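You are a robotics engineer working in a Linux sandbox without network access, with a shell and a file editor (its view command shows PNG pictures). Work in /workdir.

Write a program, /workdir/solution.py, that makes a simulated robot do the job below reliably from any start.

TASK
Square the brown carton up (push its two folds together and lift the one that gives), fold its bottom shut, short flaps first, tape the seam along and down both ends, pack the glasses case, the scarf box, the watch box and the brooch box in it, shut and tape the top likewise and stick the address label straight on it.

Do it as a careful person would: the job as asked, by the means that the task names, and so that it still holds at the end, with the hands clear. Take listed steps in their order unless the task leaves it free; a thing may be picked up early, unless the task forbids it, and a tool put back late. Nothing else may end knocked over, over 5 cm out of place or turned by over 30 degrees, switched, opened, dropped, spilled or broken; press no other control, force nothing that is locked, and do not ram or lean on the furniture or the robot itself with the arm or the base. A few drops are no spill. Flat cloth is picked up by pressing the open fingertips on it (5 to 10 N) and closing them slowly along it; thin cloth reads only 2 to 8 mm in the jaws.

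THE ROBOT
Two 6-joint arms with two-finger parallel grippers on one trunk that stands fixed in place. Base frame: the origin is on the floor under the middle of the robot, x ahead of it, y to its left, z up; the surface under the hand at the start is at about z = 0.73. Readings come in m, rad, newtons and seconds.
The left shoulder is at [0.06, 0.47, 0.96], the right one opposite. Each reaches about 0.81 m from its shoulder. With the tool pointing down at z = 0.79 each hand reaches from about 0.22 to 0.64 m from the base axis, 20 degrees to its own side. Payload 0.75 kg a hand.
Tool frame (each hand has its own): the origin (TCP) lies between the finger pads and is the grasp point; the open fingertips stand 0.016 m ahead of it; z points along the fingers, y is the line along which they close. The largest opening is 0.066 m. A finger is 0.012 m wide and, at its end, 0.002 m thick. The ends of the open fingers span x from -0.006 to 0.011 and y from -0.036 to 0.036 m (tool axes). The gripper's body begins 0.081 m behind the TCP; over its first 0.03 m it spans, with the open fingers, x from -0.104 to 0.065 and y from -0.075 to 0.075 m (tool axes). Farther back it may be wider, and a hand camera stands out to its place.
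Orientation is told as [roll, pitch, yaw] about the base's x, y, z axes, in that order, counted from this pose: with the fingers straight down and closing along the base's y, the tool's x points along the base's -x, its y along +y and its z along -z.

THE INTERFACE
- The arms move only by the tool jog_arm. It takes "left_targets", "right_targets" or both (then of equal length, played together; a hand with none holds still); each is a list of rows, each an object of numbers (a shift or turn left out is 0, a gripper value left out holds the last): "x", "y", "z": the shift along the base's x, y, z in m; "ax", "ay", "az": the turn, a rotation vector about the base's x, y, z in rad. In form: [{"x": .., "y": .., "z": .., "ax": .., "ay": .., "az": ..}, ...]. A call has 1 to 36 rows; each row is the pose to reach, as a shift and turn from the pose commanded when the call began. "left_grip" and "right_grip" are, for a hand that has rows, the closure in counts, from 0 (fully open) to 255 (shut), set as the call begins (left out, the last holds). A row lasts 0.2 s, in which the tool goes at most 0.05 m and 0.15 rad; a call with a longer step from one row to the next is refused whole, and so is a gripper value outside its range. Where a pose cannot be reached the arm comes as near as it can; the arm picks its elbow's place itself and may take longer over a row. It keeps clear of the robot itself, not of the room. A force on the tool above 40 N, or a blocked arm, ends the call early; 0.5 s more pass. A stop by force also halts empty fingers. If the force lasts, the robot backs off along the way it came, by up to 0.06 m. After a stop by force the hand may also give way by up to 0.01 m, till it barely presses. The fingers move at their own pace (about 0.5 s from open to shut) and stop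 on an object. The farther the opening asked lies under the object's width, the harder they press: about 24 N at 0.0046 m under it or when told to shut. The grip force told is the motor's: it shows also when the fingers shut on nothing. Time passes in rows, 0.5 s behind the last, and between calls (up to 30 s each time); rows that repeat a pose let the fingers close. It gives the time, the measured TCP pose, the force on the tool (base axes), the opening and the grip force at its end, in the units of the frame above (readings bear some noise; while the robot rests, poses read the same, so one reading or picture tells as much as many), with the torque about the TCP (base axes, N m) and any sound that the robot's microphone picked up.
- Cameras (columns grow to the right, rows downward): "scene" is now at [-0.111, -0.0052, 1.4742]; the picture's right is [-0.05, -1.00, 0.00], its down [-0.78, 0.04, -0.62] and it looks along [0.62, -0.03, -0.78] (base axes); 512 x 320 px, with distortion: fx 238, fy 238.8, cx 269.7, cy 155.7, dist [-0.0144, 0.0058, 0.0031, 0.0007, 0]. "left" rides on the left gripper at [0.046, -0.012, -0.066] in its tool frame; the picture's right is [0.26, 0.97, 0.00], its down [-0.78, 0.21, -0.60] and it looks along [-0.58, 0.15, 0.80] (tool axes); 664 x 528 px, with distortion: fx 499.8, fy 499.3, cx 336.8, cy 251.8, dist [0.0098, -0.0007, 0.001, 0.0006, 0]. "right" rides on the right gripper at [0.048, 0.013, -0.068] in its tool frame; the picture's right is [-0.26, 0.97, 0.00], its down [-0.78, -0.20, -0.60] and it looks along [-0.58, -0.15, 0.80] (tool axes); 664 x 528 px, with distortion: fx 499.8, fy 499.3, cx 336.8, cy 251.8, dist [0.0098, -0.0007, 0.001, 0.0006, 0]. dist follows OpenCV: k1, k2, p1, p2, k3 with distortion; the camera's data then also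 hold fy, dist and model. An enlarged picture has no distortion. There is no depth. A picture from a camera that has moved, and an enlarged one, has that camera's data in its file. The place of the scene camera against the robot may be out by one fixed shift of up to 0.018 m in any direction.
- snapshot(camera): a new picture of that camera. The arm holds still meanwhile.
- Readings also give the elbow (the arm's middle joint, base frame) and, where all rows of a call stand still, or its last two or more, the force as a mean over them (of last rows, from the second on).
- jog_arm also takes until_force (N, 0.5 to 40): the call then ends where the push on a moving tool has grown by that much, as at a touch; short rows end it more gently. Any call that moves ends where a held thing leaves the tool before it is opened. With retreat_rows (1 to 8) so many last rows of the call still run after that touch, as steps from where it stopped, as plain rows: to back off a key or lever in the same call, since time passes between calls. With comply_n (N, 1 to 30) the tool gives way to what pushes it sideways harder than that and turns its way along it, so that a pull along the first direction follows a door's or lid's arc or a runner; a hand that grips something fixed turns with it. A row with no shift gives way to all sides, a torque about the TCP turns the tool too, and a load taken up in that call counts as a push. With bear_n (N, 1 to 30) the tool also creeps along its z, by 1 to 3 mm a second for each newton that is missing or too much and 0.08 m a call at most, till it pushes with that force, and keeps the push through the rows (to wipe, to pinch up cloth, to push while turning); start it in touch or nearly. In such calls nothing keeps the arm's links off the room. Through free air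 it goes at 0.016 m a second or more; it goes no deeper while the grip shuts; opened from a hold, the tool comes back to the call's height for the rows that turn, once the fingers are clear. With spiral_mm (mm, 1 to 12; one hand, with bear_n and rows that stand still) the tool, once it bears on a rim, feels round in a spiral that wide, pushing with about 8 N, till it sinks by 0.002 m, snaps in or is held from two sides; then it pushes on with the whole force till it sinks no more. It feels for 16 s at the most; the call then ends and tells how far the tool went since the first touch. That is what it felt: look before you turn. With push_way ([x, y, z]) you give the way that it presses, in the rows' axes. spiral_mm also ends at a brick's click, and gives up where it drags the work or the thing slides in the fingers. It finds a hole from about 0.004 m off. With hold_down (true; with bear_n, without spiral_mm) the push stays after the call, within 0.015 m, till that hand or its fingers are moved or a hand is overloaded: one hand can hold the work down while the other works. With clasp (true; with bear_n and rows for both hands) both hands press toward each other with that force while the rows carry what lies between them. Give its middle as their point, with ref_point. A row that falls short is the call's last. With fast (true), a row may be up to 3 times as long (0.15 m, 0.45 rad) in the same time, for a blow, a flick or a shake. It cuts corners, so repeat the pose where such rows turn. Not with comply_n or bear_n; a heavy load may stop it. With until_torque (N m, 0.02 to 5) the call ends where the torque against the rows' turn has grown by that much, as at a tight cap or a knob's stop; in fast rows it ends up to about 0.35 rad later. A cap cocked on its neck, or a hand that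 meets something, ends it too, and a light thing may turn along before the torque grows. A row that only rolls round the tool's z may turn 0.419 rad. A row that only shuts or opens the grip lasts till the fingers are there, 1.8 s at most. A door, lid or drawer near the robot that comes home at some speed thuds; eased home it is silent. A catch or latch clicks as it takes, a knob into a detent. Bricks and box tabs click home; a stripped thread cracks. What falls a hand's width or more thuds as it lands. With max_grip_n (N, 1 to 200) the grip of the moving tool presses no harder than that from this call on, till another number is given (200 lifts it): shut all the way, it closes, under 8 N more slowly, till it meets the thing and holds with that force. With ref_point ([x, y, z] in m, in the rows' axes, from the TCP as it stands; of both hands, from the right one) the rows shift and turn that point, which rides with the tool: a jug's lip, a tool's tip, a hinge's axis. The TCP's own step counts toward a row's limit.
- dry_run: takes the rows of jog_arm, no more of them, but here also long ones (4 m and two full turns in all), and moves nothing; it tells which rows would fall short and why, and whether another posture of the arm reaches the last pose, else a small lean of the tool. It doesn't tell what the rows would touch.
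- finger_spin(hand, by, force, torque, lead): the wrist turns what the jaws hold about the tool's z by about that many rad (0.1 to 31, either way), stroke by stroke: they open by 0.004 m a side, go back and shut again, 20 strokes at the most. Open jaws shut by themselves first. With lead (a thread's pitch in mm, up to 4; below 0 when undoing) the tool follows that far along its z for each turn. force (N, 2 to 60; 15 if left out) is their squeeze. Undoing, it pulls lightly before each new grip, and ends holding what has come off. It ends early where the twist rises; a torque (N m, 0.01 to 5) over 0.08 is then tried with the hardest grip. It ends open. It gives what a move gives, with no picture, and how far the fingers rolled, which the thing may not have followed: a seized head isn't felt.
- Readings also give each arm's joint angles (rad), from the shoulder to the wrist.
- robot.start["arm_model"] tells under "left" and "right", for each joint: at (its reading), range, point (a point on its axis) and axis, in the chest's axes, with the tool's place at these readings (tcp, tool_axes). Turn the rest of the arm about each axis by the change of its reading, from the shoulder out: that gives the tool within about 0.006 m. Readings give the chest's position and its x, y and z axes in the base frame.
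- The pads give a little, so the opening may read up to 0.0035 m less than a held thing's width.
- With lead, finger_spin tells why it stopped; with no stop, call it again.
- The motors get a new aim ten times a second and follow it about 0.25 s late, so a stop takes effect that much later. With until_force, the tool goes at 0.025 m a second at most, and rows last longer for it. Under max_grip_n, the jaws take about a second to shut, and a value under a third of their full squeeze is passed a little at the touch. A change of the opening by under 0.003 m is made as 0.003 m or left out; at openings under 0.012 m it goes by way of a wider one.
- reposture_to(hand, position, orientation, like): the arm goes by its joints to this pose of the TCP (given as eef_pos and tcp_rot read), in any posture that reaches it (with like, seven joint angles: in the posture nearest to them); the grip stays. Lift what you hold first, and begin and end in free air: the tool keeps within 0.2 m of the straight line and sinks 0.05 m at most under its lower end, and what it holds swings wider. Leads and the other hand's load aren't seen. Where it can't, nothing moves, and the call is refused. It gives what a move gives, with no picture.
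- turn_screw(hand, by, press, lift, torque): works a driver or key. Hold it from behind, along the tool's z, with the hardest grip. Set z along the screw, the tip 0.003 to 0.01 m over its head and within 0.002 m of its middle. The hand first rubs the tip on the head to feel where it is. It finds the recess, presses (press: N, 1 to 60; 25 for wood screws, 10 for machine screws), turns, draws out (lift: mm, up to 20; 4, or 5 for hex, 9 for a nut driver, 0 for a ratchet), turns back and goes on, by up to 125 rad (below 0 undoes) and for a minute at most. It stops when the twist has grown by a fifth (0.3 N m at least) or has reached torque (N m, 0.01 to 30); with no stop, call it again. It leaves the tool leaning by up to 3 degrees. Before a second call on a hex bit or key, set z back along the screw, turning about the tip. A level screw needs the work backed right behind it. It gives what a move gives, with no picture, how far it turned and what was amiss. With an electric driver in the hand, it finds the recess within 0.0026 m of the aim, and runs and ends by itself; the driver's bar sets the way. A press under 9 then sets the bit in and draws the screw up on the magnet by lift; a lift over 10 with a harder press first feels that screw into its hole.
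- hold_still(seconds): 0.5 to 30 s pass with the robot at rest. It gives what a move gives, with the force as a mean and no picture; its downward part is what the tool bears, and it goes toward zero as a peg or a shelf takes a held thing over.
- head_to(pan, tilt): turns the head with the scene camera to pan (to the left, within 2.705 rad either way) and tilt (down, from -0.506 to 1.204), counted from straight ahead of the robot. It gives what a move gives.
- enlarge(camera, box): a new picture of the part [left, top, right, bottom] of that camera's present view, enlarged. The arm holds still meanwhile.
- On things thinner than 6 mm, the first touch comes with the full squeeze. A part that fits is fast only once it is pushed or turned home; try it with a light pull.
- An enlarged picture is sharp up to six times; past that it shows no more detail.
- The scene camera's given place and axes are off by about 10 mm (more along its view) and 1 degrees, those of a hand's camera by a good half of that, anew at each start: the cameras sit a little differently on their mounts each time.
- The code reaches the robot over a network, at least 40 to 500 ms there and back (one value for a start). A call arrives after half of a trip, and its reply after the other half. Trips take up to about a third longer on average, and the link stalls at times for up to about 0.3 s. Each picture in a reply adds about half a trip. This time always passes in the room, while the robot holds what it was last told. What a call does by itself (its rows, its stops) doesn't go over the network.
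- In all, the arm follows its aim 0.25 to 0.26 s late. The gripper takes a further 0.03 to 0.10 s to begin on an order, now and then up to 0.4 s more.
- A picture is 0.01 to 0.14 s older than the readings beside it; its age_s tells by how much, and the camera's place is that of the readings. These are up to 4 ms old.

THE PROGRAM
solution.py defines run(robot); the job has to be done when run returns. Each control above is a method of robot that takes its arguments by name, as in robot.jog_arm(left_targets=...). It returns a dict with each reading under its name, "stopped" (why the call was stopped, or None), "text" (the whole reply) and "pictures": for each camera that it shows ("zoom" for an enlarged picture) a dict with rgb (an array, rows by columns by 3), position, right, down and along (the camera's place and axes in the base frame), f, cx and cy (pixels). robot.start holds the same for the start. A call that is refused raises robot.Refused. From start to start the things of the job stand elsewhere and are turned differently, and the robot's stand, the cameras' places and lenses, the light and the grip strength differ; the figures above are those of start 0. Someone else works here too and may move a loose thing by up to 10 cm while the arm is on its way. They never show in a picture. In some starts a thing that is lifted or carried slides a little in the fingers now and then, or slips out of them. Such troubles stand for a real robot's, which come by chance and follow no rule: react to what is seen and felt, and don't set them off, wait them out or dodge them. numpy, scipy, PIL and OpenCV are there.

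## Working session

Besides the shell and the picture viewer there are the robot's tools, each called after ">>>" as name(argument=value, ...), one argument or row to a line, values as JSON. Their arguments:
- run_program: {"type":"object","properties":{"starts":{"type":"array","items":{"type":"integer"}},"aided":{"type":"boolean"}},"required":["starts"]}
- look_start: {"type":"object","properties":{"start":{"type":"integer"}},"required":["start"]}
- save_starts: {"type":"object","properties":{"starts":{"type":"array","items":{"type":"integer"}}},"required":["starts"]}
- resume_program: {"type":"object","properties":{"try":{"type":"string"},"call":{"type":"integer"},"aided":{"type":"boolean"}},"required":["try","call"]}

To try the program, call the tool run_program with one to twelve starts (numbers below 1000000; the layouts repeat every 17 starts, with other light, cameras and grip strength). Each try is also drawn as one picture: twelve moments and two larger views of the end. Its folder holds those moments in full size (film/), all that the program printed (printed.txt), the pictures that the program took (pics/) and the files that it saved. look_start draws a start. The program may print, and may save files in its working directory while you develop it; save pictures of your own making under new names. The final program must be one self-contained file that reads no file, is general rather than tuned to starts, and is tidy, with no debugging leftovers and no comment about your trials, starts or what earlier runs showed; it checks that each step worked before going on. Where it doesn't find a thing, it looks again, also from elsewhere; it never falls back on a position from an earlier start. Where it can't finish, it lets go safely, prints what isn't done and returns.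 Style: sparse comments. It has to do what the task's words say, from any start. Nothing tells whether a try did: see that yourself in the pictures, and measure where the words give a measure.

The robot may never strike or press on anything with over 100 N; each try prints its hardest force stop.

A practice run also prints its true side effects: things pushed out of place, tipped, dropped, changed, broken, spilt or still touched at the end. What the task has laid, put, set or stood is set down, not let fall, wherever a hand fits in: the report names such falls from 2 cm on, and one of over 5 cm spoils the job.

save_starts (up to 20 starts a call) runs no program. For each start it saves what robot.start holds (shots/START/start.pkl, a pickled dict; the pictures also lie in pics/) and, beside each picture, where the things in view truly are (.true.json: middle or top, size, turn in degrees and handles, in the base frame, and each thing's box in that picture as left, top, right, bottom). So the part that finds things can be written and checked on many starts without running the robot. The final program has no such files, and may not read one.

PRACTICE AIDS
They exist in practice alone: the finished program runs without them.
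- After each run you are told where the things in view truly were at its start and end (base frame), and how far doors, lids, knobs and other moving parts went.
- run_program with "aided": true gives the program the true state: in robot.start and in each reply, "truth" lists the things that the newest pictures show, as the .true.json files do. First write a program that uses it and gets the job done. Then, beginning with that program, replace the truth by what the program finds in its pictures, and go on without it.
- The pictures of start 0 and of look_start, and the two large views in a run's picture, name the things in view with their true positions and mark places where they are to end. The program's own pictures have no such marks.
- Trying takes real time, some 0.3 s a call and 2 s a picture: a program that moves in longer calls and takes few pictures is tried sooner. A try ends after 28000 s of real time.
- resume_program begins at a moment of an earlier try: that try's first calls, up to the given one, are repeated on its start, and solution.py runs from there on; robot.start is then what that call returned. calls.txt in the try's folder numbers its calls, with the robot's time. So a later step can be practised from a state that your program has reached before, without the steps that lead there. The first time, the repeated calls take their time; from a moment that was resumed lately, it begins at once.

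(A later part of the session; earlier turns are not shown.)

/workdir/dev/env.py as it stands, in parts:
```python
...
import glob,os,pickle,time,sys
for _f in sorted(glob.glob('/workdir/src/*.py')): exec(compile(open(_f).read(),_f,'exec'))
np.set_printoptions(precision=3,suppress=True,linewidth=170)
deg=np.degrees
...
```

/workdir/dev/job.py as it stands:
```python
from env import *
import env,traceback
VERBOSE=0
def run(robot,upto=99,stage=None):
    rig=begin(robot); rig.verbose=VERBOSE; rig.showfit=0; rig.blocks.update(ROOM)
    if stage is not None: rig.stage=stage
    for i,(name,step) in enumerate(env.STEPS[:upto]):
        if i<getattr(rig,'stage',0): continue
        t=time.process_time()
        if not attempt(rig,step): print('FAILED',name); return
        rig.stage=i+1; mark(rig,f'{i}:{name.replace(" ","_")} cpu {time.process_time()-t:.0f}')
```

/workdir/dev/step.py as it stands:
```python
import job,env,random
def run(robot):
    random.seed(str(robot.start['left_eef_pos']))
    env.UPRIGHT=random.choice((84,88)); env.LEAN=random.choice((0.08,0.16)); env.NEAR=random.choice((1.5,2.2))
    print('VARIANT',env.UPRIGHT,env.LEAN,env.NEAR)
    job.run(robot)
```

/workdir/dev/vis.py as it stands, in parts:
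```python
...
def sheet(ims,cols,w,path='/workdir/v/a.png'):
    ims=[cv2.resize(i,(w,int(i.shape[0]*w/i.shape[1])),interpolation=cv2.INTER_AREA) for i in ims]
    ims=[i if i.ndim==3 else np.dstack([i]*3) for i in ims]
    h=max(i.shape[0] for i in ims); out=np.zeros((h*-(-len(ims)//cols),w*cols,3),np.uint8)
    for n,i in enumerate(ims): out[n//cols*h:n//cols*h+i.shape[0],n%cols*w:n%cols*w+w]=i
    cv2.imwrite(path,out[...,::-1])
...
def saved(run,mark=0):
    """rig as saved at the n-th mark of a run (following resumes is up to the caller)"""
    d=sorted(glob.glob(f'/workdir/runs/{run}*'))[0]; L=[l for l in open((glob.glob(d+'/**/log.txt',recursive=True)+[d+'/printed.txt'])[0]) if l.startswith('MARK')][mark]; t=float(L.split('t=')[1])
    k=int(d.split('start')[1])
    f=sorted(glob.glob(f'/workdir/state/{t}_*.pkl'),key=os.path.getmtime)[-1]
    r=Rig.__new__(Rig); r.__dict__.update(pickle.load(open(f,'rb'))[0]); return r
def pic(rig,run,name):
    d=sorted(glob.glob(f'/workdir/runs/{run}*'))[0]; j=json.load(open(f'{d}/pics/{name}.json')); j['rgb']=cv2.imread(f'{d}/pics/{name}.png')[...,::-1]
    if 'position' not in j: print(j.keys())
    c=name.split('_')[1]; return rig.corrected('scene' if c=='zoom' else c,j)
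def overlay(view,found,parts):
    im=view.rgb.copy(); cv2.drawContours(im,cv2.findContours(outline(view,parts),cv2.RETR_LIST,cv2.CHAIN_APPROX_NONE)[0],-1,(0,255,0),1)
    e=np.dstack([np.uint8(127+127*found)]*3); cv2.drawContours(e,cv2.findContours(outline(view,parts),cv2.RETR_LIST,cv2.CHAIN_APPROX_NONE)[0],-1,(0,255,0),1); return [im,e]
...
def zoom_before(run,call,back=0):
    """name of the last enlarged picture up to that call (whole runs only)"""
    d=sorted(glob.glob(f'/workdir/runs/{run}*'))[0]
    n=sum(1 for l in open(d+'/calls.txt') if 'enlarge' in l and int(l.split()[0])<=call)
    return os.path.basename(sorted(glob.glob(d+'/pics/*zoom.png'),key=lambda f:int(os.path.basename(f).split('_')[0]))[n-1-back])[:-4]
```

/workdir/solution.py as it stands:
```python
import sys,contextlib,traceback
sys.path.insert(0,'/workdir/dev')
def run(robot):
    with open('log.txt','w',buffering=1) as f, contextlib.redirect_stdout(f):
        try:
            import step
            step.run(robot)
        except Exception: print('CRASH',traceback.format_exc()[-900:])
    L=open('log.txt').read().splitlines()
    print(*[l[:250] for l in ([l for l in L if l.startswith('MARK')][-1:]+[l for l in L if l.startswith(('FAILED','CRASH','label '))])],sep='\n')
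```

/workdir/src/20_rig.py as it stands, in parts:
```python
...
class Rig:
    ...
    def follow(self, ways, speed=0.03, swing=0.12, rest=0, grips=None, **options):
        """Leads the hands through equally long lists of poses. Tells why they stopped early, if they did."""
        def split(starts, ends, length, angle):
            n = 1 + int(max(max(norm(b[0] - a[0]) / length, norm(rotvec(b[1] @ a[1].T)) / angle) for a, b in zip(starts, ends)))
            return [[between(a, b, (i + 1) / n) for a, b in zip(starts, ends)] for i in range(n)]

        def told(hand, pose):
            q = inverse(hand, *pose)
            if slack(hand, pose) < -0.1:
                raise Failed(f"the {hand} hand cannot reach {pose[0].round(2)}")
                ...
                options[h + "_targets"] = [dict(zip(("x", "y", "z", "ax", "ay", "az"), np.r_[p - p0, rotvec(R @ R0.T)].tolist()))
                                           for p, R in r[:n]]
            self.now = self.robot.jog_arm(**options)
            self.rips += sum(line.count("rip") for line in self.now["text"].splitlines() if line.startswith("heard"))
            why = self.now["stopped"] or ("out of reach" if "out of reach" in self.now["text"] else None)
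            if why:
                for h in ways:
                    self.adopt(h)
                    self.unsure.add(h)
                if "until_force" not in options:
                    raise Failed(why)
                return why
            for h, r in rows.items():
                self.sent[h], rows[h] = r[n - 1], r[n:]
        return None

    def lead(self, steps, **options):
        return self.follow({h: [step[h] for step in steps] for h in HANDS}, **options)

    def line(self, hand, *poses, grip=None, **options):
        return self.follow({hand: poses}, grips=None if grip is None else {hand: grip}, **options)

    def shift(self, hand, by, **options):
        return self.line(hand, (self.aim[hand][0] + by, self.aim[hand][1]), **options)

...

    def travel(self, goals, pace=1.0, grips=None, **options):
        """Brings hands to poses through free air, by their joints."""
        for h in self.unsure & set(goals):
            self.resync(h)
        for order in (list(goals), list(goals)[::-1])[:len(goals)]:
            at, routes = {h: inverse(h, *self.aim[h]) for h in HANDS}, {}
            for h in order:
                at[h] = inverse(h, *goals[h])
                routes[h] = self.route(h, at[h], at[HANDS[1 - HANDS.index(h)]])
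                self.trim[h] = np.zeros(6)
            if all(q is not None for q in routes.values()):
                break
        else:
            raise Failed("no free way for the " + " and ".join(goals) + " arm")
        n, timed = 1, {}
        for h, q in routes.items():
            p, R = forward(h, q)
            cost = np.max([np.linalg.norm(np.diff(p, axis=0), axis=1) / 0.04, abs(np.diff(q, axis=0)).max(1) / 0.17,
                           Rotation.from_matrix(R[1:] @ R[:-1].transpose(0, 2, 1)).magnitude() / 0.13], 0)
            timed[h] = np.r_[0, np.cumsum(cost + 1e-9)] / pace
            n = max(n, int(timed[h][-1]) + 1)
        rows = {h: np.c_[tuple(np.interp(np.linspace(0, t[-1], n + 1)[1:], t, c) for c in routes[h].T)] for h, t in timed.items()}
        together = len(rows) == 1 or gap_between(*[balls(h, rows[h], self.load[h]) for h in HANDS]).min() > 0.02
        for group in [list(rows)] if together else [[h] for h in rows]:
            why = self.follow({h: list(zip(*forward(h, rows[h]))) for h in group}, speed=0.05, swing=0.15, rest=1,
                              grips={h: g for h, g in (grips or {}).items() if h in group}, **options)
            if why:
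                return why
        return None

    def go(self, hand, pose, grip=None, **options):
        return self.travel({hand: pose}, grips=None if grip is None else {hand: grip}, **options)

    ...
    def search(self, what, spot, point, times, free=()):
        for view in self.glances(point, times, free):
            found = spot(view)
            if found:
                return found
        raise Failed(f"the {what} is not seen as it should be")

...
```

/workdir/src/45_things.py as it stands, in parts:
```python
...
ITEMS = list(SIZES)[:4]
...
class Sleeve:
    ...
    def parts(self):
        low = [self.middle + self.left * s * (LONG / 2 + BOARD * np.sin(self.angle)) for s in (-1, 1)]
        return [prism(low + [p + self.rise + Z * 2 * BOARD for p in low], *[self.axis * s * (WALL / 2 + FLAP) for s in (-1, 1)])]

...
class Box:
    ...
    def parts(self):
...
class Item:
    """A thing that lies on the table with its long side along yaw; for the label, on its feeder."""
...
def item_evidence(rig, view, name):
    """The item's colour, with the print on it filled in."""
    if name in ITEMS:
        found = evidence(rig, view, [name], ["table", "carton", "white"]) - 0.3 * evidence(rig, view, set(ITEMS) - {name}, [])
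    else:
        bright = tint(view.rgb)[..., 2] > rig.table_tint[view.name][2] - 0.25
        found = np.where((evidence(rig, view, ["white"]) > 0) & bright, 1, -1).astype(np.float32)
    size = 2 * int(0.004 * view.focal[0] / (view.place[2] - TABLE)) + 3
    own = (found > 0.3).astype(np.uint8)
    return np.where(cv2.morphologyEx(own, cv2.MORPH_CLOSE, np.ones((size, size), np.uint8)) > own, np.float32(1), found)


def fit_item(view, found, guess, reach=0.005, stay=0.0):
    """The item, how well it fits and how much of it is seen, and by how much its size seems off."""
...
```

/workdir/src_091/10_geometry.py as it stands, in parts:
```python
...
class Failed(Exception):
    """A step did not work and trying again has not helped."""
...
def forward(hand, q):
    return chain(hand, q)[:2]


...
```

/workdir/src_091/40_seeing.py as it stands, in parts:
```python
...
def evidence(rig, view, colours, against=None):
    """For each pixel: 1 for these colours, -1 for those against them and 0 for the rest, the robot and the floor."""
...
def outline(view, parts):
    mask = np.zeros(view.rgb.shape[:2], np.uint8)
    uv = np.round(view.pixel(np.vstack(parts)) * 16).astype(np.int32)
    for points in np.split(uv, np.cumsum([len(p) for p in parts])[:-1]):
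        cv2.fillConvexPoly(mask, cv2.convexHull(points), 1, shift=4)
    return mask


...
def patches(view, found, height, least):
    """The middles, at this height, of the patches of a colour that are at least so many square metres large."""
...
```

```bash
cd /workdir; cat src/70_pack.py src/80_label.py src/90_job.py
```

```text
# Packing

SLOTS = {"glasses case": (-0.035, 0.034), "scarf box": (-0.042, -0.034), "watch box": (0.07, -0.034), "brooch box": (0.078, 0.034)}
ITEM_GRIP = 8
FLOOR = TABLE + 2 * BOARD


def item_grasp(item, turned, tilt):
    """The hand on an item, leaning by tilt toward its camera's side."""
    R = rz(item.yaw + turned + np.pi) @ DOWN @ ry(tilt)
    return item.middle + Z * (item.height - 0.012) - 0.008 * R[:, 2], R


def fits(hand, pose, blocks, margin=0.004):
    """Whether the hand can come straight down to this pose."""
    return min(slack(hand, (pose[0] + Z * up, pose[1])) for up in (0, 0.07)) > 0.06 and clearance(hand, pose, blocks) > margin


def holds(item, blocks, hands=HANDS, tilts=sorted(range(-40, 35, 5), key=abs), margin=0.004):
    return ((hand, (turned, rad(tilt))) for tilt in tilts for turned in np.arange(0, 2 * np.pi, item.period) for hand in hands
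            if fits(hand, item_grasp(item, turned, rad(tilt)), blocks, margin))


def packing_hold(item, blocks, margin=0.004):
    return next(holds(item, blocks, ["right"], (0, 10, 20)[::1 if item.length > 0.1 else -1], margin), None)


def relay(rig, item):
    """A hand, its hold and a free place for the item, from where the right hand can pack it."""
    blocks = rig.others("table", item.name)
    grips = list(holds(item, blocks))
    places = [item.moved((x, y), a) for x in np.arange(rig.edge + 0.035, 0.47, 0.02) for y in np.arange(-0.02, 0.17, 0.02)
              for a in np.arange(8) * np.pi / 8] if grips else []
    places.sort(key=lambda p: norm((p.middle - vec(rig.edge + 0.07, 0.06, TABLE)) * (1, 0.7, 0)))
    for place in places:
        if place.skin()[:, 0].min() > rig.edge - 0.015 and gap_to_blocks(place.skin(), 0.016, blocks) > 0 and packing_hold(place, blocks, 0.01):
            for (hand, hold), flip in itertools.product(grips, (0, np.pi)):
                if fits(hand, item_grasp(place, hold[0] + flip, hold[1]), blocks, 0.006):
                    return hand, hold, item.moved(place.middle, place.yaw + flip)
    return None


def dragging(item, turned, tilt, move, share=0.0, up=0.0):
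    """Both fingertips on an item's top, toward its trailing side, so that it does not tip."""
    point = item.middle + move * share - unit(move) * 0.007 + Z * (item.height + up)
    return tip_at(point, rz(item.yaw + turned + np.pi / 2) @ DOWN @ ry(tilt))


def freeing(rig, items):
    """An item, a hand, its hold and a short drag after which the item can be taken."""
    for (far, margin), item in itertools.product(((0.03, 0.01), (0.05, 0.01), (0.08, 0.008), (0.12, 0.005), (0.05, 0.004)), items):
        blocks, skin = rig.others("table", item.name), item.skin()
        for move in sorted(RING * far, key=lambda m: m[0] + 0.3 * m[1]):
            gaps = [gap_to_blocks(skin + move * t, 0, blocks) for t in np.linspace(0, 1, 6)]
            if min(gaps) > min(gaps[0], 0.004) - 0.002 and item.middle[0] + move[0] > rig.edge + 0.04 \
                    and any(holds(item.moved(item.middle + move, item.yaw), blocks, margin=margin)):
                for tilt, turned, hand in itertools.product(rad((0, 10, -10, 15, -15, 20, -20)), (0, np.pi), HANDS):
                    if all(fits(hand, dragging(item, turned, tilt, move, t), blocks, 0.002) for t in (0, 1)):
                        return item, hand, (turned, tilt, move)
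    return None


def hover_over(rig, hand, item, grasp, opening):
    """Brings the hand over an item. Gives the item as the hand's camera sees it, if the grasp still fits there."""
    rig.park(HANDS[1 - HANDS.index(hand)])
    for _ in range(3):
        p, R = grasp(item)
        rig.go(hand, (p + Z * 0.06, R), grip=opening)
        view = rig.look(hand)
        found = item_evidence(rig, view, item.name)
        seen = fit_item(view, found, item, 0.003, stay=40)[0]
        print("   hover", ((seen.middle - item.middle)[:2] * 1000).round(1), np.degrees(seen.yaw - item.yaw).round(1), vec(edge_match(view, found, seen.parts())).round(2))  #dev
        if min(edge_match(view, found, seen.parts()) - vec(0.85, 0.1)) < 0:
            seen = find_item(rig, item.name, item.middle, [hand])
            seen = seen.moved(seen.middle, item.yaw + wrap(seen.yaw - item.yaw, item.period))
        if apart(keep(rig, seen), item) < 0.008:
            return seen
        if seen.size != item.size or not fits(hand, grasp(seen), rig.others("table", item.name), 0):
            break
        item = seen
    rig.park(hand)
    return None


def drag_free(rig, item, hand, hold):
    def tips(share, up=0.0, press=0.0):
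        p, R = dragging(item, *hold, share, up)
        return pressing(hand, (p, R), (unit(hold[2]) * 0.4 * share - Z) * press, p + 0.016 * R[:, 2])

    item = hover_over(rig, hand, item, lambda seen: dragging(seen, *hold), item.length * 0.45)
    if item:
        rig.line(hand, tips(0, 0.01), speed=0.02)
        rig.settle(hand)
        rig.line(hand, tips(0), tips(0, 0, 4), tips(1, 0, 4), speed=0.007, rest=2)
        rig.note("dragged")
        rig.line(hand, tips(1), tips(1, 0.06), speed=0.012)


def corners_in_hand(item, hold):
    p, R = item_grasp(item, *hold)
    return (slab(item.middle, item.yaw, item.length, item.width, TABLE, TABLE + item.height) - p) @ R


def slot_pose(box, item, hold):
    """The hand leans away from the walls: the long things go to the near end and the small ones to the far end."""
    along, across = SLOTS[item.name]
    small = along > 0
    R = turn(box.along * rad(12) * np.sign(across)) @ rz(box.yaw + np.pi * small) @ DOWN @ ry(max(hold[1], rad(21) * small))
    corners = corners_in_hand(item, hold) @ R.T
    point = box.at(along, across) - corners.mean(0)
    return vec(point[0], point[1], FLOOR + 0.004 - corners[:, 2].min()), R


def holding(rig, hand):
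    return len(rig.load[hand]) > 0 and rig.width(hand) > 0.012


def take(rig, hand, item, hold):
    """Tells whether the item is in the hand."""
    item = hover_over(rig, hand, item, lambda seen: item_grasp(seen, *hold), FULL)
    if not item:
        return False
    p, R = item_grasp(item, *hold)
    rig.line(hand, (p + Z * 0.03, R), speed=0.02)
    rig.settle(hand, within=0.0015)
    rig.line(hand, (p, R), speed=0.01, rest=1)
    rig.note("touch")
    if rig.pose(hand)[0][2] > p[2] + 0.007 or abs(rig.grip(hand, 0, rest=8, max_grip_n=ITEM_GRIP) - item.width) > 0.007:
        rig.grip(hand, FULL)
        rig.line(hand, (p + Z * 0.07, R), speed=0.02)
        rig.park(hand)
        return False
    corners = corners_in_hand(item, hold)
    rig.load[hand] = [np.c_[[corners[[0, 1, 4, 5]].mean(0), corners.mean(0), corners[[2, 3, 6, 7]].mean(0)], np.full(3, 0.03)]]
    del rig.blocks[item.name]
    rig.line(hand, (p + Z * 0.07, R), speed=0.015)
    rig.note("lifted")
    return True


def let_go(rig, hand, item):
    if not holding(rig, hand):
        raise Failed(f"the {item.name} has left the hand")
    rig.grip(hand, min(item.width + 0.009, FULL), rest=3)
    rig.load[hand] = ()


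def put_down(rig, hand, place, hold):
    p, R = item_grasp(place, *hold)
    rig.go(hand, (p + Z * 0.07, R), pace=0.7)
    rig.line(hand, (p + Z * 0.015, R), speed=0.015)
    rig.settle(hand)
    rig.line(hand, (p + Z * 0.001, R), speed=0.008)
    let_go(rig, hand, keep(rig, place))
    rig.line(hand, (p + Z * 0.07, R), speed=0.02)


def put_in(rig, item, hold):
    def over(box):
        p, R = slot_pose(box, item, hold)
        inward = box.at(0, 0) - box.at(*(SLOTS[item.name] * vec(0.4, 0.7)))
        return vec(p[0], p[1], box.rim + FLAP + 0.06) + inward, R

    box = approach(rig.things["carton"], lambda b: rig.go("right", over(b), pace=0.7), lambda b: find_box(rig, b))
    (high, _), (p, R) = over(box), slot_pose(box, item, hold)
    rig.line("right", (high - Z * 0.02, R), speed=0.015)
    rig.settle("right")
    rig.line("right", (high - Z * 0.09, R), (p + Z * 0.05, R), speed=0.015)
    rig.settle("right")
    rig.line("right", (p, R), speed=0.008, rest=1)
    rig.note("in")
    if rig.pose("right")[0][2] > p[2] + 0.015:
        raise Failed(f"the {item.name} does not go down into the carton")
    let_go(rig, "right", item)
    del rig.things[item.name]
    rig.line("right", (p + Z * 0.04, R), (high - Z * 0.09, R), (high, R), speed=0.02)
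    rig.note("out")


def carry(rig, item, hand, hold, place=None):
    """Takes an item to a place on the table or into the carton; after a hitch it is tried again or set back."""
    if not take(rig, hand, item, hold):
        return
    for goal in (place, place, item):
        try:
            return put_down(rig, hand, goal, hold) if goal else put_in(rig, item, hold)
        except Failed as trouble:
            if not holding(rig, hand):
                raise
            print("Carrying on:", trouble)
            rig.resync(hand)
            rig.shift(hand, Z * max(0.97 - rig.aim[hand][0][2], 0), speed=0.02)
    raise Failed(f"the {item.name} cannot be set down")


def seen_inside(rig, name):
    box = rig.things["carton"]
    inside = [slab(box.middle, box.yaw, LONG, SHORT, TABLE, box.rim)]
    view = rig.peer("right", box.at(0, 0, -WALL), [box.at(*at) for at in ((0, 0, 0.22), (-0.03, -0.03, 0.22), (0, -0.06, 0.25))])
    rig.park("right")
    return bool(view and patches(view, item_evidence(rig, view, name) * outline(view, inside), FLOOR + 0.03, 0.0008))


def items_left(rig):
    """Looks for the items that have not been packed. One that has slipped from the hand may lie in the carton."""
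    view = rig.zoom(vec(0.43, 0.1, TABLE), 3)
    for name in [n for n in ITEMS if n in rig.things]:
        item = spot_item(rig, view, name)
        if item:
            keep(rig, item)
        elif name not in rig.blocks and seen_inside(rig, name):
            del rig.things[name]
        else:
            find_item(rig, name, rig.things[name].middle, HANDS)
    return sorted((rig.things[n] for n in ITEMS if n in rig.things), key=lambda i: norm(i.middle - vec(rig.edge + 0.04, 0.05, TABLE)))


def pack_next(rig, items):
    """Only the right hand reaches into the carton, so far items are first set nearer, and hemmed ones are first drawn free."""
    for item in items:
        plan = packing_hold(item, rig.others("table", item.name))
        if plan:
            print("pack", item.name, np.degrees(plan[1]))  #dev
            return carry(rig, item, *plan)
    for item in items:
        plan = relay(rig, item)
        if plan:
            print("relay", item.name, plan[0], np.degrees(plan[1]), plan[2].middle, np.degrees(plan[2].yaw))  #dev
            carry(rig, item, *plan)
            return rig.park(plan[0])
    plan = freeing(rig, items)
    if plan:
        print("drag", plan[0].name, plan[1], plan[2][2][:2] * 100)  #dev
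        drag_free(rig, *plan)
        return rig.park(*HANDS)
    box, aside = rig.things["carton"], free_place(rig, 0.39, -0.32, 0, LOW_RIM)
    if apart(box, aside) < 0.03:
        raise Failed("there is no way to take the " + " or the ".join(i.name for i in items))
    print("slide", "aside")  #dev
    return slide(rig, box, aside, (-1, 0))


def pack(rig):
    for _ in range(20):
        items = items_left(rig)
        if not items:
            return
        try:
            pack_next(rig, items)
        except Failed as trouble:
            print("Packing on:", trouble)
            rig.note("trouble")
            rig.withdraw(*HANDS)
    raise Failed("the items cannot all be taken")


# Labelling

LABEL = "address label"
LABEL_ASIDE = 0.04


def label_pinch(label, skew, back=0.0, up=0.0):
    """The left hand with its jaws over and under the near end of a level label, whose cross axis stays level in them."""
    R = rz(label.yaw) @ ry(rad(28)) @ rz(skew) @ facing(X, Y)
    p, R = tip_at(label.middle - heading(label.yaw) * (label.length / 2 - 0.013 + back) + Z * (label.height + up), R)
    return p - R[:, 0] * 0.0025, R


def label_place(box):
    return Item(LABEL, box.at(0, LABEL_ASIDE), box.yaw, (*SIZES[LABEL][:2], box.rim + BOARD - TABLE))


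def peel_label(rig, skew):
    """Takes the label by its overhanging end and lifts it off its feeder."""
    for up in (-0.002, 0, -0.004):
        label = approach(rig.things[LABEL], lambda seen: rig.go("left", label_pinch(seen, skew, 0.05, 0.005), grip=0.03),
                         lambda seen: find_item(rig, LABEL, seen.middle, ["left"]))
        rig.line("left", label_pinch(label, skew, 0.025, up), speed=0.02)
        rig.settle("left", within=0.001)
        rig.line("left", label_pinch(label, skew, 0, up), speed=0.01, rest=1)
        rig.grip("left", 0, rest=5, max_grip_n=200)
        lshow(rig, "shut")
        rig.line("left", label_pinch(label, skew, 0, 0.03), label_pinch(label, skew, 0.01, 0.1), speed=0.01)
        rig.load["left"] = [vec([(0, -0.03, 0.06, 0.05)])]
        lshow(rig, "up")
        rig.go("left", label_pinch(label_place(rig.things["carton"]), skew, -0.028, 0.1), pace=0.6)
        view = rig.zoom(label.middle, 4)
        if item_evidence(rig, view, LABEL)[outline(view, label.parts()) > 0].mean() < 0:
            return
        rig.load["left"] = ()
    raise Failed("the label does not come off its feeder")


def stick_label(rig):
    def press(along, up, force=0.0):
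        point = place.middle + box.along * along + Z * (place.height + up)
        return pressing("right", tip_at(point, facing(-Z, box.along)), -Z * force, point)

    def lay(back, up):
        return label_pinch(place, skew, back, up)

    label, box = find_item(rig, LABEL, rig.things[LABEL].middle, HANDS), find_box(rig, rig.things["carton"], free=HANDS)
    skew = max(rad(np.arange(-25, 6, 5)), key=lambda s: min(slack("left", label_pinch(at, s, *off)) for at in (label, label_place(box))
                                                            for off in ((0, 0), (0.05, 0), (0, 0.1))))
    print("skew", np.degrees(skew))  #dev
    peel_label(rig, skew)
    box = find_box(rig, box)
    place = label_place(box)
    rig.line("left", lay(-0.028, 0.075), speed=0.01)
    rig.settle("left", within=0.001)
    rig.line("left", lay(-0.026, 0.062), lay(-0.016, 0.045), lay(-0.005, 0.025), lay(0, 0.008), speed=0.005, rest=1)
    rig.go("right", press(0.04, 0.04), grip=0.045)
    rig.settle("right")
    rig.line("right", press(0.04, 0), press(0.04, 0, 6), speed=0.008, rest=3)
    lshow(rig, "pressed")
    rig.line("left", lay(0, 0.012), grip=0.008, rest=3)
    rig.load["left"] = ()
    rig.line("left", lay(0.03, 0.012), speed=0.005, rest=1)
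    rig.line("left", lay(0.05, 0.06), speed=0.02)
    rig.park("left")
    for along in (0.02, 0, -0.02, -0.04):
        rig.line("right", press(along + 0.02, 0.008), press(along, 0.008), press(along, 0), press(along, 0, 6), speed=0.01, rest=2)
    rig.line("right", press(-0.04, 0), press(-0.04, 0.06), speed=0.02)
    rig.park("right")
    lshow(rig, "done")
    place = label_place(find_box(rig, box))
    view = rig.zoom(place.middle + Z * place.height, 5)
    seen, (alike, _), _ = fit_item(view, item_evidence(rig, view, LABEL), place)
    print("label", alike, (seen.middle - place.middle) * 1000, np.degrees(seen.yaw - place.yaw))  #dev
    if alike < 0.8 or abs(seen.yaw - place.yaw) > rad(5):
        raise Failed("the label does not lie flat and straight on the carton")


# The job. Each step begins by looking, so that it can be done again after a hitch.


def stand(rig):
    review_items(rig)
    if isinstance(rig.things["carton"], Sleeve):
        square_up(rig)
        stand_on_top(rig, rig.things["carton"], free_place(rig, 0.41, -0.18, 90, HIGH_RIM).middle)


def swing_bottom(rig):
    rig.park("left")
    slide(rig, rig.things["carton"].near_yaw(rad(125)), free_place(rig, 0.4, -0.17, 158, HIGH_RIM, play=0.015), (0, 1))


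def swing_top(rig):
    rig.park("left")
    slide(rig, rig.things["carton"].near_yaw(0), free_place(rig, 0.4, -0.17, -22, LOW_RIM, play=0.015), (-1, 0))


def seal(rig, packed):
    box = rig.things["carton"].near_yaw(0)
    held = box.flaps.min() > 80 and seam_taped(rig, find_box(rig, box, free=HANDS)).sum() > 3
    if not held:
        fold_long_flaps(rig, packed)
    tape_seam(rig, not held)
    rig.park(*HANDS)
    rig.note("taped", 3)


def turn_up(rig):
    review_items(rig)
    if rig.things["carton"].rim > LOW_RIM:
        turn_over(rig, rig.things["carton"].near_yaw(0), free_place(rig, 0.42, -0.21, -5, LOW_RIM))


STEPS = [("find the things", take_stock),
         ("square the carton up", square_up),
         ("stand it on its top", stand),
         ("fold the bottom's short flaps", lambda rig: fold_short_flaps(rig, False)),
         ("turn it for taping", swing_bottom),
         ("shut and tape the bottom", lambda rig: seal(rig, False)),
         ("turn it upright", turn_up),
         ("spread the top's long flaps", splay_long_flaps),
         ("pack the four things", pack),
         ("turn it for taping", swing_top),
         ("fold the top's short flaps", lambda rig: fold_short_flaps(rig, True)),
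         ("shut and tape the top", lambda rig: seal(rig, True)),
         ("stick the label on", stick_label)]


def make_safe(rig):
    """Lays the tape gun back, lets go of the rest and parks the hands."""
    if rig.gun and holding(rig, "right"):
        with contextlib.suppress(Failed):
            rig.resync("right")
            rig.shift("right", Z * 0.05 if rig.aim["right"][0][2] < 1.1 else 0 * Z, speed=0.015)
        with contextlib.suppress(Failed):
            put_gun_back(rig)
    rig.gun = None
    for hand in HANDS[::-1]:
        with contextlib.suppress(Failed):
            rig.withdraw(hand)


def attempt(rig, step):
    for _ in range(3):
        try:
            step(rig)
            return True
        except (Failed, rig.robot.Refused) as trouble:
            print("Trouble:", trouble)
            print([f"{f.name}:{f.lineno}" for f in __import__("traceback").extract_tb(trouble.__traceback__)[1:]])  #dev
            rig.note("trouble")
            make_safe(rig)
    return False


def run(robot):
    rig = Rig(robot)
    for n, (_, step) in enumerate(STEPS):
        if not attempt(rig, step):
            print("Not done:", "; ".join(name for name, _ in STEPS[n:]))
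            return
    print("The carton is packed, taped and labelled.")
```

```bash
cd /workdir; printf 'import job\ndef run(robot):\n    job.run(robot)\n' > dev/step.py; cat dev/vis.py dev/log.sh dev/mont.py; grep -n "MARK 7" -A75 runs/104_start0/log.txt | cut -c1-190
```

```text
import sys; sys.path.insert(0,'/workdir/dev')
from env import *
import env
def data(k): return pickle.load(open(f'/workdir/data/{k}.pkl','rb'))
def sheet(ims,cols,w,path='/workdir/v/a.png'):
    ims=[cv2.resize(i,(w,int(i.shape[0]*w/i.shape[1])),interpolation=cv2.INTER_AREA) for i in ims]
    ims=[i if i.ndim==3 else np.dstack([i]*3) for i in ims]
    h=max(i.shape[0] for i in ims); out=np.zeros((h*-(-len(ims)//cols),w*cols,3),np.uint8)
    for n,i in enumerate(ims): out[n//cols*h:n//cols*h+i.shape[0],n%cols*w:n%cols*w+w]=i
    cv2.imwrite(path,out[...,::-1])
import json
def saved(run,mark=0):
    """rig as saved at the n-th mark of a run (following resumes is up to the caller)"""
    d=sorted(glob.glob(f'/workdir/runs/{run}*'))[0]; L=[l for l in open((glob.glob(d+'/**/log.txt',recursive=True)+[d+'/printed.txt'])[0]) if l.startswith('MARK')][mark]; t=float(L.split('t=')[1])
    k=int(d.split('start')[1])
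    f=sorted(glob.glob(f'/workdir/state/{t}_*.pkl'),key=os.path.getmtime)[-1]
    r=Rig.__new__(Rig); r.__dict__.update(pickle.load(open(f,'rb'))[0]); return r
def pic(rig,run,name):
    d=sorted(glob.glob(f'/workdir/runs/{run}*'))[0]; j=json.load(open(f'{d}/pics/{name}.json')); j['rgb']=cv2.imread(f'{d}/pics/{name}.png')[...,::-1]
    if 'position' not in j: print(j.keys())
    c=name.split('_')[1]; return rig.corrected('scene' if c=='zoom' else c,j)
def overlay(view,found,parts):
    im=view.rgb.copy(); cv2.drawContours(im,cv2.findContours(outline(view,parts),cv2.RETR_LIST,cv2.CHAIN_APPROX_NONE)[0],-1,(0,255,0),1)
    e=np.dstack([np.uint8(127+127*found)]*3); cv2.drawContours(e,cv2.findContours(outline(view,parts),cv2.RETR_LIST,cv2.CHAIN_APPROX_NONE)[0],-1,(0,255,0),1); return [im,e]
def marks(run):
    d=sorted(glob.glob(f'/workdir/runs/{run}*'))[0]
    return [(l.split()[1],int(l.split('call ')[1].split()[0])) for l in open(d+'/log.txt') if l.startswith('MARK')]
def zoom_before(run,call,back=0):
    """name of the last enlarged picture up to that call (whole runs only)"""
    d=sorted(glob.glob(f'/workdir/runs/{run}*'))[0]
    n=sum(1 for l in open(d+'/calls.txt') if 'enlarge' in l and int(l.split()[0])<=call)
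    return os.path.basename(sorted(glob.glob(d+'/pics/*zoom.png'),key=lambda f:int(os.path.basename(f).split('_')[0]))[n-1-back])[:-4]
#!/bin/bash
# log.sh RUNPREFIX [width]
for d in /workdir/runs/$1*; do echo "== $d"; cut -c1-${2:-220} $(find $d -name log.txt | head -1); done
import sys,glob,os
from PIL import Image,ImageDraw
# usage: mont.py run cols width pat... 
run=sorted(glob.glob('/workdir/runs/*'))[-1] if sys.argv[1]=='-' else sorted(glob.glob(f'/workdir/runs/{sys.argv[1]}*'))[0]
cols=int(sys.argv[2]);w=int(sys.argv[3]);fs=[]
for p in sys.argv[4:]: fs+=sorted(f for f in glob.glob(f'{run}/{p}') if f.endswith(('png','jpg')))
ims=[Image.open(f).convert('RGB') for f in fs]
ims=[i.resize((w,int(i.height*w/i.width)),Image.LANCZOS) for i in ims]
rows=[ims[i:i+cols] for i in range(0,len(ims),cols)]
W=Image.new('RGB',(w*min(cols,len(ims)),sum(max(i.height for i in r) for r in rows)));y=0;k=0
for r in rows:
    for j,i in enumerate(r):
        ImageDraw.Draw(i).text((3,3),os.path.basename(fs[k])[:-4],fill=(0,255,255));W.paste(i,(j*w,y));k+=1
    y+=max(i.height for i in r)
W.save('/workdir/v/a.png');print(run,len(fs),W.size)
121:MARK 7:spread_the_top's_long_flaps cpu 1 call 488 t=888.1
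122-   [490] miss scarf box #1 [0.802 0.913]
123-   [491] miss scarf box #2 [0.804 0.914]
124-   [492] miss scarf box #3 [0.804 0.912]
125-   [493] miss scarf box #4 [0.807 0.909]
126-relay glasses case left [180.   0.] [0.309 0.06  0.73 ] 0.0
127-   hover [0.2 0.6] 0.4 [1.   0.39]
128-touch [502] l p=[0.335 0.082 0.761] e=[ 1 1 -1] er=[ 0 -0 -0] F=[0 0 1] w=0.0656
129-lifted [505] l p=[0.335 0.082 0.83 ] e=[ 1 1 -2] er=[ 0 -0 -0] F=[ 0 -1 -4] w=0.0496
130-      glass [0.329, 0.086, 0.818] -65.0 tilt 0
131-   [514] miss scarf box #1 [0.803 0.913]
132-   [515] miss scarf box #2 [0.803 0.909]
133-   [516] miss scarf box #3 [0.801 0.917]
134-   [517] miss scarf box #4 [0.801 0.913]
135-pack glasses case [0. 0.]
136-   hover [1.4 0.5] 0.2 [1.   0.41]
137-touch [530] r p=[0.31 0.058 0.762] e=[-1 0 -0] er=[-0 0 0] F=[-0 -1 2] w=0.0656
138-lifted [533] r p=[0.309 0.059 0.828] e=[-2 1 -4] er=[-0 0 0] F=[ 0 2 -3] w=0.0496
139-      glass [0.303, 0.062, 0.817] 0.0 tilt 0
140-in [541] r p=[ 0.381 -0.177 0.775] e=[-1 -2 -3] er=[-1 0 0] F=[-0 -2 2] w=0.0496
141-      glass [0.374, -0.17, 0.763] 178.0 tilt 11
142-out: c=[ 0.41  -0.203  0.783] long=[ 1.   -0.05  0.  ] up=[-0.    0.01  1.  ] wall 91 B ? 90 ? 90 T 0 0 -47 -47
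143-[544] r p=[ 0.395 -0.201 0.978] e=[ 1 -1 0] er=[-0 -0 0] F=[ 1 -0 -3] w=0.0588
144-   [546] miss scarf box #1 [0.802 0.911]
145-   [547] miss scarf box #2 [0.807 0.908]
146-   [549] miss scarf box #3 [0.804 0.913]
147-   [550] miss scarf box #4 [0.81  0.908]
148-relay watch box left [180.   0.] [0.309 0.06  0.73 ] 0.0
149-   hover [-0.3  0.9] -0.2 [1.   0.59]
150-touch [559] l p=[0.271 0.267 0.766] e=[-0 -0 -0] er=[ 0 -0 -0] F=[ 0 -0 2] w=0.066
151-lifted [562] l p=[0.271 0.268 0.835] e=[ 0 0 -1] er=[ 0 -0 -0] F=[ 1 -1 -4] w=0.0537
152-      watch [0.262, 0.272, 0.82] 138.0 tilt 0
153-   [563]>> stopped in row 10 (left hand): the held thing left the tool; the commanded pose is now the measured one
154-     F [0.1, 0.2, 0.9] [1.8, -1.3, 1.4] qL [1.021, 0.59, 0.0, 1.466, -0.031, 1.143, 1.037] qR [-0.611, -0.206, 0.0, 1.927, 0.0, 1.421, -0.618]
155-Carrying on: stopped in row 10 (left hand): the held thing left the tool; the commanded pose is now the measured one
156-   [571]>> stopped in row 2 (left hand): the force on the tool passed its limit at 46 N (the readings are from after the stop); the commanded pose is now the measured one
157-     F [0.4, -2.0, 5.3] [0.6, -0.6, -0.1] qL [1.025, 0.679, 0.0, 1.497, -0.03, 0.99, 1.037] qR [-0.613, -0.208, 0.0, 1.929, 0.0, 1.419, -0.618]
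158-Packing on: stopped in row 2 (left hand): the force on the tool passed its limit at 46 N (the readings are from after the stop); the commanded pose is now the measured one
159-trouble: c=[ 0.41  -0.203  0.783] long=[ 1.   -0.05  0.  ] up=[-0.  0.  1.] wall 91 B 90 90 ? 90 T ? 0 ? -47
160-   [581] miss scarf box #1 [0.8   0.912]
161-   [582] miss scarf box #2 [0.806 0.912]
162-   [583] miss scarf box #3 [0.804 0.914]
163-   [584] miss scarf box #4 [0.809 0.904]
164-   [587] miss scarf box #5 [0.958 0.901]
165-   [590] miss scarf box #6 [0.958 0.901]
166-Trouble: the scarf box is not seen as it should be
167-['pack:247', 'items_left:216', 'find_item:276', '_s:113', 'search:315']
168-trouble: c=[0. 0. 0.] long=[1. 0. 0.] up=[0. 0. 1.] wall ? B ? ? ? ? T ? ? -47 ?
169-   [601] miss scarf box #1 [0.799 0.914]
170-   [602] miss scarf box #2 [0.804 0.914]
171-   [603] miss scarf box #3 [0.803 0.913]
172-   [604] miss scarf box #4 [0.806 0.909]
173-relay watch box left [0. 0.] [0.309 0.06  0.73 ] 0.0
174-   hover [ 0.7 -0. ] 0.3 [1.   0.59]
175-touch [616] l p=[0.316 0.068 0.767] e=[ 0 -0 1] er=[-0 -0 0] F=[-0 0 2] w=0.0656
176-lifted [619] l p=[0.315 0.069 0.835] e=[-1 1 -1] er=[ 0 0 -0] F=[ 1 -1 -5] w=0.0537
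177-      watch [0.308, 0.074, 0.82] 177.0 tilt 0
178-   [630] miss scarf box #1 [0.8   0.913]
179-   [631] miss scarf box #2 [0.803 0.914]
180-   [632] miss scarf box #3 [0.805 0.915]
181-   [633] miss scarf box #4 [0.809 0.905]
182-pack watch box [0. 0.]
183-   hover [ 2.  -0.5] 0.4 [1.   0.59]
184-touch [644] r p=[0.315 0.057 0.764] e=[ 2 -0 -2] er=[-0 0 -0] F=[-0 -2 1] w=0.066
185-lifted [647] r p=[0.315 0.058 0.831] e=[ 2 0 -5] er=[-1 0 -1] F=[ 1 2 -4] w=0.0537
186-      watch [0.306, 0.061, 0.819] -180.0 tilt 0
187-in [659] r p=[ 0.478 -0.241 0.794] e=[0 2 3] er=[ 0 -0 -0] F=[1 0 1] w=0.0537
188-      watch [0.478, -0.239, 0.781] -178.0 tilt 24
189-out: c=[ 0.409 -0.203  0.783] long=[ 1.   -0.05 -0.  ] up=[ 0. -0.  1.] wall 91 B 90 ? 90 ? T 0 0 -47 -47
190-[662] r p=[ 0.449 -0.216 0.98 ] e=[-2 1 2] er=[ 0 -0 -0] F=[ 1 -0 -3] w=0.0629
191-   [664] miss scarf box #1 [0.813 0.904]
192-   [665] miss scarf box #2 [0.811 0.911]
193-   [668] miss scarf box #3 [0.815 0.91 ]
194-   [669] miss scarf box #4 [0.824 0.896]
195-relay brooch box left [180.   0.] [0.309 0.06  0.73 ] 0.0
196-   hover [-1.7 -0.2] -0.3 [1.   0.68]
```

```bash
cd /workdir; sed -n 197,235p runs/104_start0/log.txt | cut -c1-150; cat > dev/t40.py <<'E'
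from vis import *
rig=saved('104_start0',7)
n=zoom_before('104_start0',491); print(n)
v=pic(rig,'104_start0',n); name='scarf box'
found=item_evidence(rig,v,name); L,W,H=SIZES[name]
print(rig.things[name].middle,rig.things[name].yaw)
ims=[]
for p in patches(v,found,TABLE+H*.7,L*W*.3)[:6]:
    for size in((L,W,H),(L,H,W)):
        g=max((Item(name,p,a,size) for a in np.arange(-8,8)*np.pi/16),key=lambda i:(found*outline(v,i.parts())).sum())
        it,l,m=fit_item(v,found,g); print(p,size,it.middle,deg(it.yaw),l,m); ims+=overlay(v,found,it.parts())
sheet(ims[:2],2,700)
E
cd dev; python t40.py
```

```text
touch [678] l p=[0.451 0.177 0.753] e=[-0 0 -1] er=[ 0 -0 -0] F=[-0 0 2] w=0.066
lifted [681] l p=[0.452 0.176 0.823] e=[ 1 -0 -1] er=[ 0 0 -0] F=[ 1 -1 -3] w=0.049
      brooc [0.444, 0.182, 0.815] 64.0 tilt 0
pack brooch box [0. 0.]
   hover [-1.4 -0. ] -0.3 [1.  0.7]
touch [697] r p=[0.311 0.056 0.751] e=[-1 -1 -3] er=[-0 0 -0] F=[-4 -8 1] w=0.066
lifted [700] r p=[0.311 0.057 0.822] e=[-1 0 -2] er=[-0 0 -0] F=[ 1 2 -3] w=0.049
      brooc [0.304, 0.06, 0.816] 90.0 tilt 0
in [709] r p=[ 0.492 -0.183 0.774] e=[ 1 -1 -3] er=[-0 -0 -1] F=[1 1 2] w=0.049
      watch [0.486, -0.244, 0.757] -179.0 tilt 0 brooc [0.491, -0.175, 0.767] 172.0 tilt 24
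out: c=[ 0.409 -0.203  0.783] long=[ 1.   -0.06  0.  ] up=[-0.  0.  1.] wall 91 B 90 ? 90 90 T 0 0 -47 -47
[712] r p=[ 0.46 -0.204 0.974] e=[ 2 -0 -4] er=[-0 0 -0] F=[ 1 1 -2] w=0.0592
   [714] miss scarf box #1 [0.802 0.911]
   [715] miss scarf box #2 [0.805 0.913]
   [718] miss scarf box #3 [0.804 0.912]
   [719] miss scarf box #4 [0.813 0.912]
slide aside
swung: c=[ 0.386 -0.31   0.784] long=[ 1.    0.05 -0.01] up=[0.01 0.   1.  ] wall 91 B ? 90 90 90 T 0 -0 -47 -47
relay scarf box right [180. -25.] [0.309 0.06  0.73 ] 0.0
   hover [-0.6  0.5] -0.1 [1.  0.5]
touch [740] r p=[ 0.532 -0.028 0.753] e=[ 0 0 -2] er=[ 0 -0 -0] F=[-5 -4 2] w=0.0656
lifted [743] r p=[ 0.531 -0.028 0.821] e=[-1 -1 -5] er=[-0 0 0] F=[ 1 1 -4] w=0.0513
      scarf [0.524, -0.019, 0.814] -104.0 tilt 1
pack scarf box [0. 0.]
   hover [1.  0.6] 0.3 [1.   0.41]
touch [760] r p=[0.309 0.06 0.752] e=[ 0 -2 -4] er=[-1 0 -0] F=[-1 -4 2] w=0.066
lifted [763] r p=[0.309 0.062 0.82 ] e=[ 0 -0 -6] er=[-1 -0 -0] F=[ 1 1 -5] w=0.051
      scarf [0.301, 0.065, 0.815] 180.0 tilt 0
in [772] r p=[ 0.348 -0.347 0.771] e=[-1 1 -1] er=[-0 0 0] F=[0 0 1] w=0.051
      glass [0.346, -0.278, 0.755] -176.0 tilt 0 scarf [0.347, -0.345, 0.764] 3.0 tilt 13
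out: c=[ 0.385 -0.31   0.782] long=[ 1.    0.05 -0.  ] up=[0. 0. 1.] wall 91 B ? 90 90 ? T 0 -0 -47 -47
[775] r p=[ 0.361 -0.32  0.976] e=[-3 3 -2] er=[-0 1 0] F=[-0 -0 -2] w=0.0612
MARK 8:pack_the_four_things cpu 22 call 777 t=1352.3
swung: c=[ 0.395 -0.167  0.784] long=[ 0.92 -0.39 -0.02] up=[ 0.02 -0.01  1.  ] wall 91 B ? 90 90 90 T 0 -1 -47 -47
MARK 9:turn_it_for_taping cpu 1 call 790 t=1372.8
level False [ 0.394 -0.169] l90.8 l89.8 r89.8 f89.9 ? up [-0.001 -0.005] l e=[-5 -7 11] F=[-2  2  6] r e=[-1  2  8] F=[-0  1  6]
bent: c=[ 0.394 -0.169  0.783] long=[ 0.92 -0.39  0.  ] up=[-0. -0.  1.] wall 91 B 90 90 90 90 T 120 130 -47 ?
shorts [ 76. -46.  75. -50.]: c=[ 0.394 -0.168  0.782] long=[ 0.92 -0.39 -0.  ] up=[-0. -0.  1.] wall 91 B 90 90 ? ? T 73 78 -47 -47
MARK 10:fold_the_top's_short_flaps cpu 1 call 804 t=1403.8
542_zoom
[ 0.535 -0.025  0.73 ] 1.2975954826448644
[ 0.53  -0.015  0.751] (0.125, 0.052, 0.03) [ 0.535 -0.02   0.73 ] 75.95667259140232 (np.float32(0.83459795), np.float64(0.9025685621096499)) 0.0031939906637554576
[ 0.53  -0.015  0.751] (0.125, 0.03, 0.052) [ 0.527 -0.018  0.73 ] 76.058956947625 (np.float32(0.8045643), np.float64(0.9146703837150271)) 0.0033159827658984175
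```

View /workdir/v/a.png

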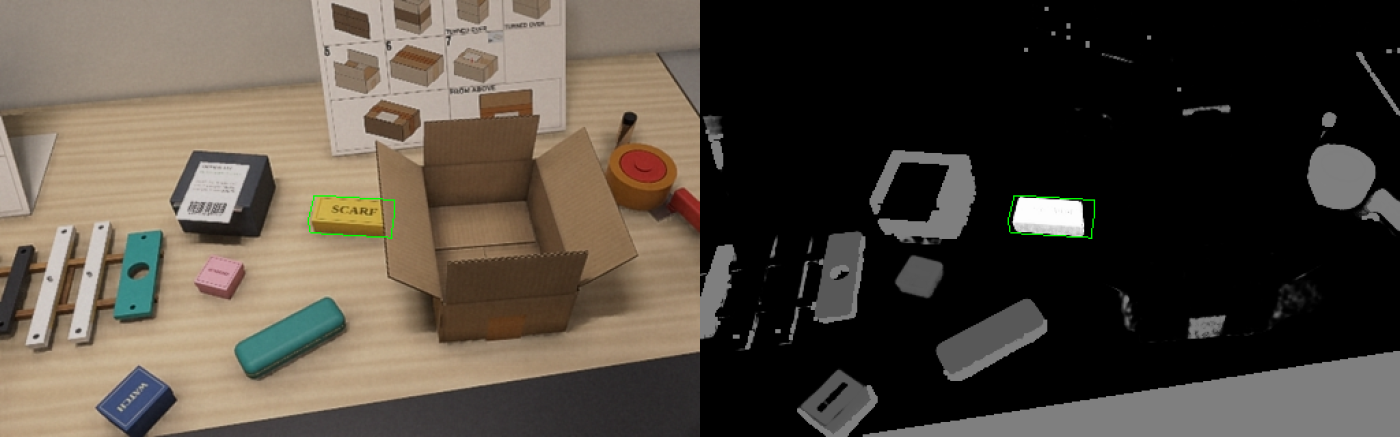

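```bash
cd /workdir; python - <<'E'
import re
p='src/45_things.py'; s=open(p).read()
s=s.replace('''        found = evidence(rig, view, [name], ["table", "carton", "white"]) - 0.3 * evidence(rig, view, set(ITEMS) - {name}, [])
''','''        found = evidence(rig, view, [name], ["table", "carton", "white"]) - 0.3 * evidence(rig, view, set(ITEMS) - {name}, [])
        box = rig.things.get("carton")
        if isinstance(box, Box) and ((np.vstack(box.parts()) - view.place) @ view.axes[:, 2]).min() > 0.02:
            found += outline(view, box.parts()) * evidence(rig, view, ["carton"], [])
''')
s=s.replace('''"""The item's colour, with the print on it filled in."""''','''"""The item's colour, with the print on it filled in. The standing carton may hide some of it."""''')
open(p,'w').write(s)
p='src/20_rig.py'; s=open(p).read()
s=s.replace('''                    self.unsure.add(h)
                if "until''','''                    self.unsure.add(h)
                    if "left the tool" in why and (len(ways) == 1 or h + " hand" in why):
                        self.load[h], self.weight[h] = (), (0.0, np.zeros(3))
                if "until''')
open(p,'w').write(s)
E
cd dev; python t40.py; grep -h "left the tool" ../runs/10*/log.txt | grep ">>" | cut -c1-110 | head -20; grep -c until_force ../src/*.py
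```

```text
542_zoom
[ 0.535 -0.025  0.73 ] 1.2975954826448644
[ 0.53  -0.015  0.751] (0.125, 0.052, 0.03) [ 0.534 -0.024  0.73 ] 74.75861157024346 (np.float32(0.8771597), np.float64(0.8517266158498501)) 0.002506632713348736
[ 0.53  -0.015  0.751] (0.125, 0.03, 0.052) [ 0.523 -0.027  0.73 ] 74.97240056431686 (np.float32(0.8563722), np.float64(0.829909763088474)) 0.0019466801824379529
   [563]>> stopped in row 10 (left hand): the held thing left the tool; the commanded pose is now the measured
   [488]>> heard: thud | stopped in row 11 (right hand): the held thing left the tool; the commanded pose is n
   [464]>> stopped in row 1 (left hand): the held thing left the tool; the commanded pose is now the measured 
../src/10_geometry.py:0
../src/20_rig.py:1
../src/30_calibration.py:0
../src/40_seeing.py:0
../src/45_things.py:0
../src/50_carton.py:0
../src/60_tape.py:0
../src/70_pack.py:0
../src/80_label.py:0
../src/90_job.py:0
```

```bash
cd /workdir; python - <<'E'
p='src/45_things.py'; s=open(p).read()
s=s.replace('''            found += outline(view, box.parts()) * evidence(rig, view, ["carton"], [])
''','''            found[(outline(view, box.parts()) > 0) & (found < 0)] = 0
''')
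open(p,'w').write(s)
p='src/20_rig.py'; s=open(p).read()
s=s.replace('''                if "until_force" not in options:
                    raise Failed(why)
                return why
            for h, r in rows.items():
                self.sent[h], rows[h] = r[n - 1], r[n:]
        return None
''','''                raise Failed(why)
            for h, r in rows.items():
                self.sent[h], rows[h] = r[n - 1], r[n:]
''')
s=s.replace('''"""Leads the hands through equally long lists of poses. Tells why they stopped early, if they did."""''','''"""Leads the hands through equally long lists of poses."""''')
s=s.replace("        return self.follow({h: [step[h]","        self.follow({h: [step[h]").replace("        return self.follow({hand: poses}","        self.follow({hand: poses}").replace("        return self.line(hand, (self.aim","        self.line(hand, (self.aim").replace("        return self.travel({hand: pose}","        self.travel({hand: pose}")
s=s.replace('''            why = self.follow({h: list(zip(*forward(h, rows[h]))) for h in group}, speed=0.05, swing=0.15, rest=1,
                              grips={h: g for h, g in (grips or {}).items() if h in group}, **options)
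            if why:
                return why
        return None
''','''            self.follow({h: list(zip(*forward(h, rows[h]))) for h in group}, speed=0.05, swing=0.15, rest=1,
                        grips={h: g for h, g in (grips or {}).items() if h in group})
''').replace("def travel(self, goals, pace=1.0, grips=None, **options):","def travel(self, goals, pace=1.0, grips=None):").replace('''    def go(self, hand, pose, grip=None, **options):
        self.travel({hand: pose}, grips=None if grip is None else {hand: grip}, **options)''','''    def go(self, hand, pose, grip=None, pace=1.0):
        self.travel({hand: pose}, pace, None if grip is None else {hand: grip})''')
open(p,'w').write(s)
E
grep -n "\.go(\|\.travel(" src/*.py | grep -v "grip=\|pace=\|grips=" | grep "=" | head; cd dev; python t40.py; cat > ../build.py <<'E'
"""Joins src/*.py into solution.py without the practice lines."""
import glob,re,ast,sys
out=[]
for f in sorted(glob.glob('/workdir/src/*.py')):
    for l in open(f).read().splitlines():
        if l.endswith('#dev') or re.match(r'\s*(rig\.note|gshow|lshow|mark|fine)\(',l): continue
        out.append(l)
s='\n'.join(out).rstrip()+'\n'
s=re.sub(r'\n{4,}','\n\n\n',s)
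ast.parse(s)
assert not re.search(r'#dev|\.note\(|gshow|lshow|\bmark\(|\bfine\(',s)
open(sys.argv[1] if len(sys.argv)>1 else '/workdir/solution.py','w').write(s); print(len(out),'lines')
E
cd ..; python build.py /tmp/built.py; python -m pyflakes /tmp/built.py 2>&1 | head
```

```text
542_zoom
[ 0.535 -0.025  0.73 ] 1.2975954826448644
[ 0.53  -0.015  0.751] (0.125, 0.052, 0.03) [ 0.534 -0.025  0.73 ] 74.72349583977042 (np.float32(0.88566333), np.float64(0.8426991550328728)) 0.002495859291165151
[ 0.53  -0.015  0.751] (0.125, 0.03, 0.052) [ 0.522 -0.027  0.73 ] 74.98138649271313 (np.float32(0.86893684), np.float64(0.8087111222889272)) 0.0018105636582249646
2251 lines
python3.13: No module named pyflakes
```

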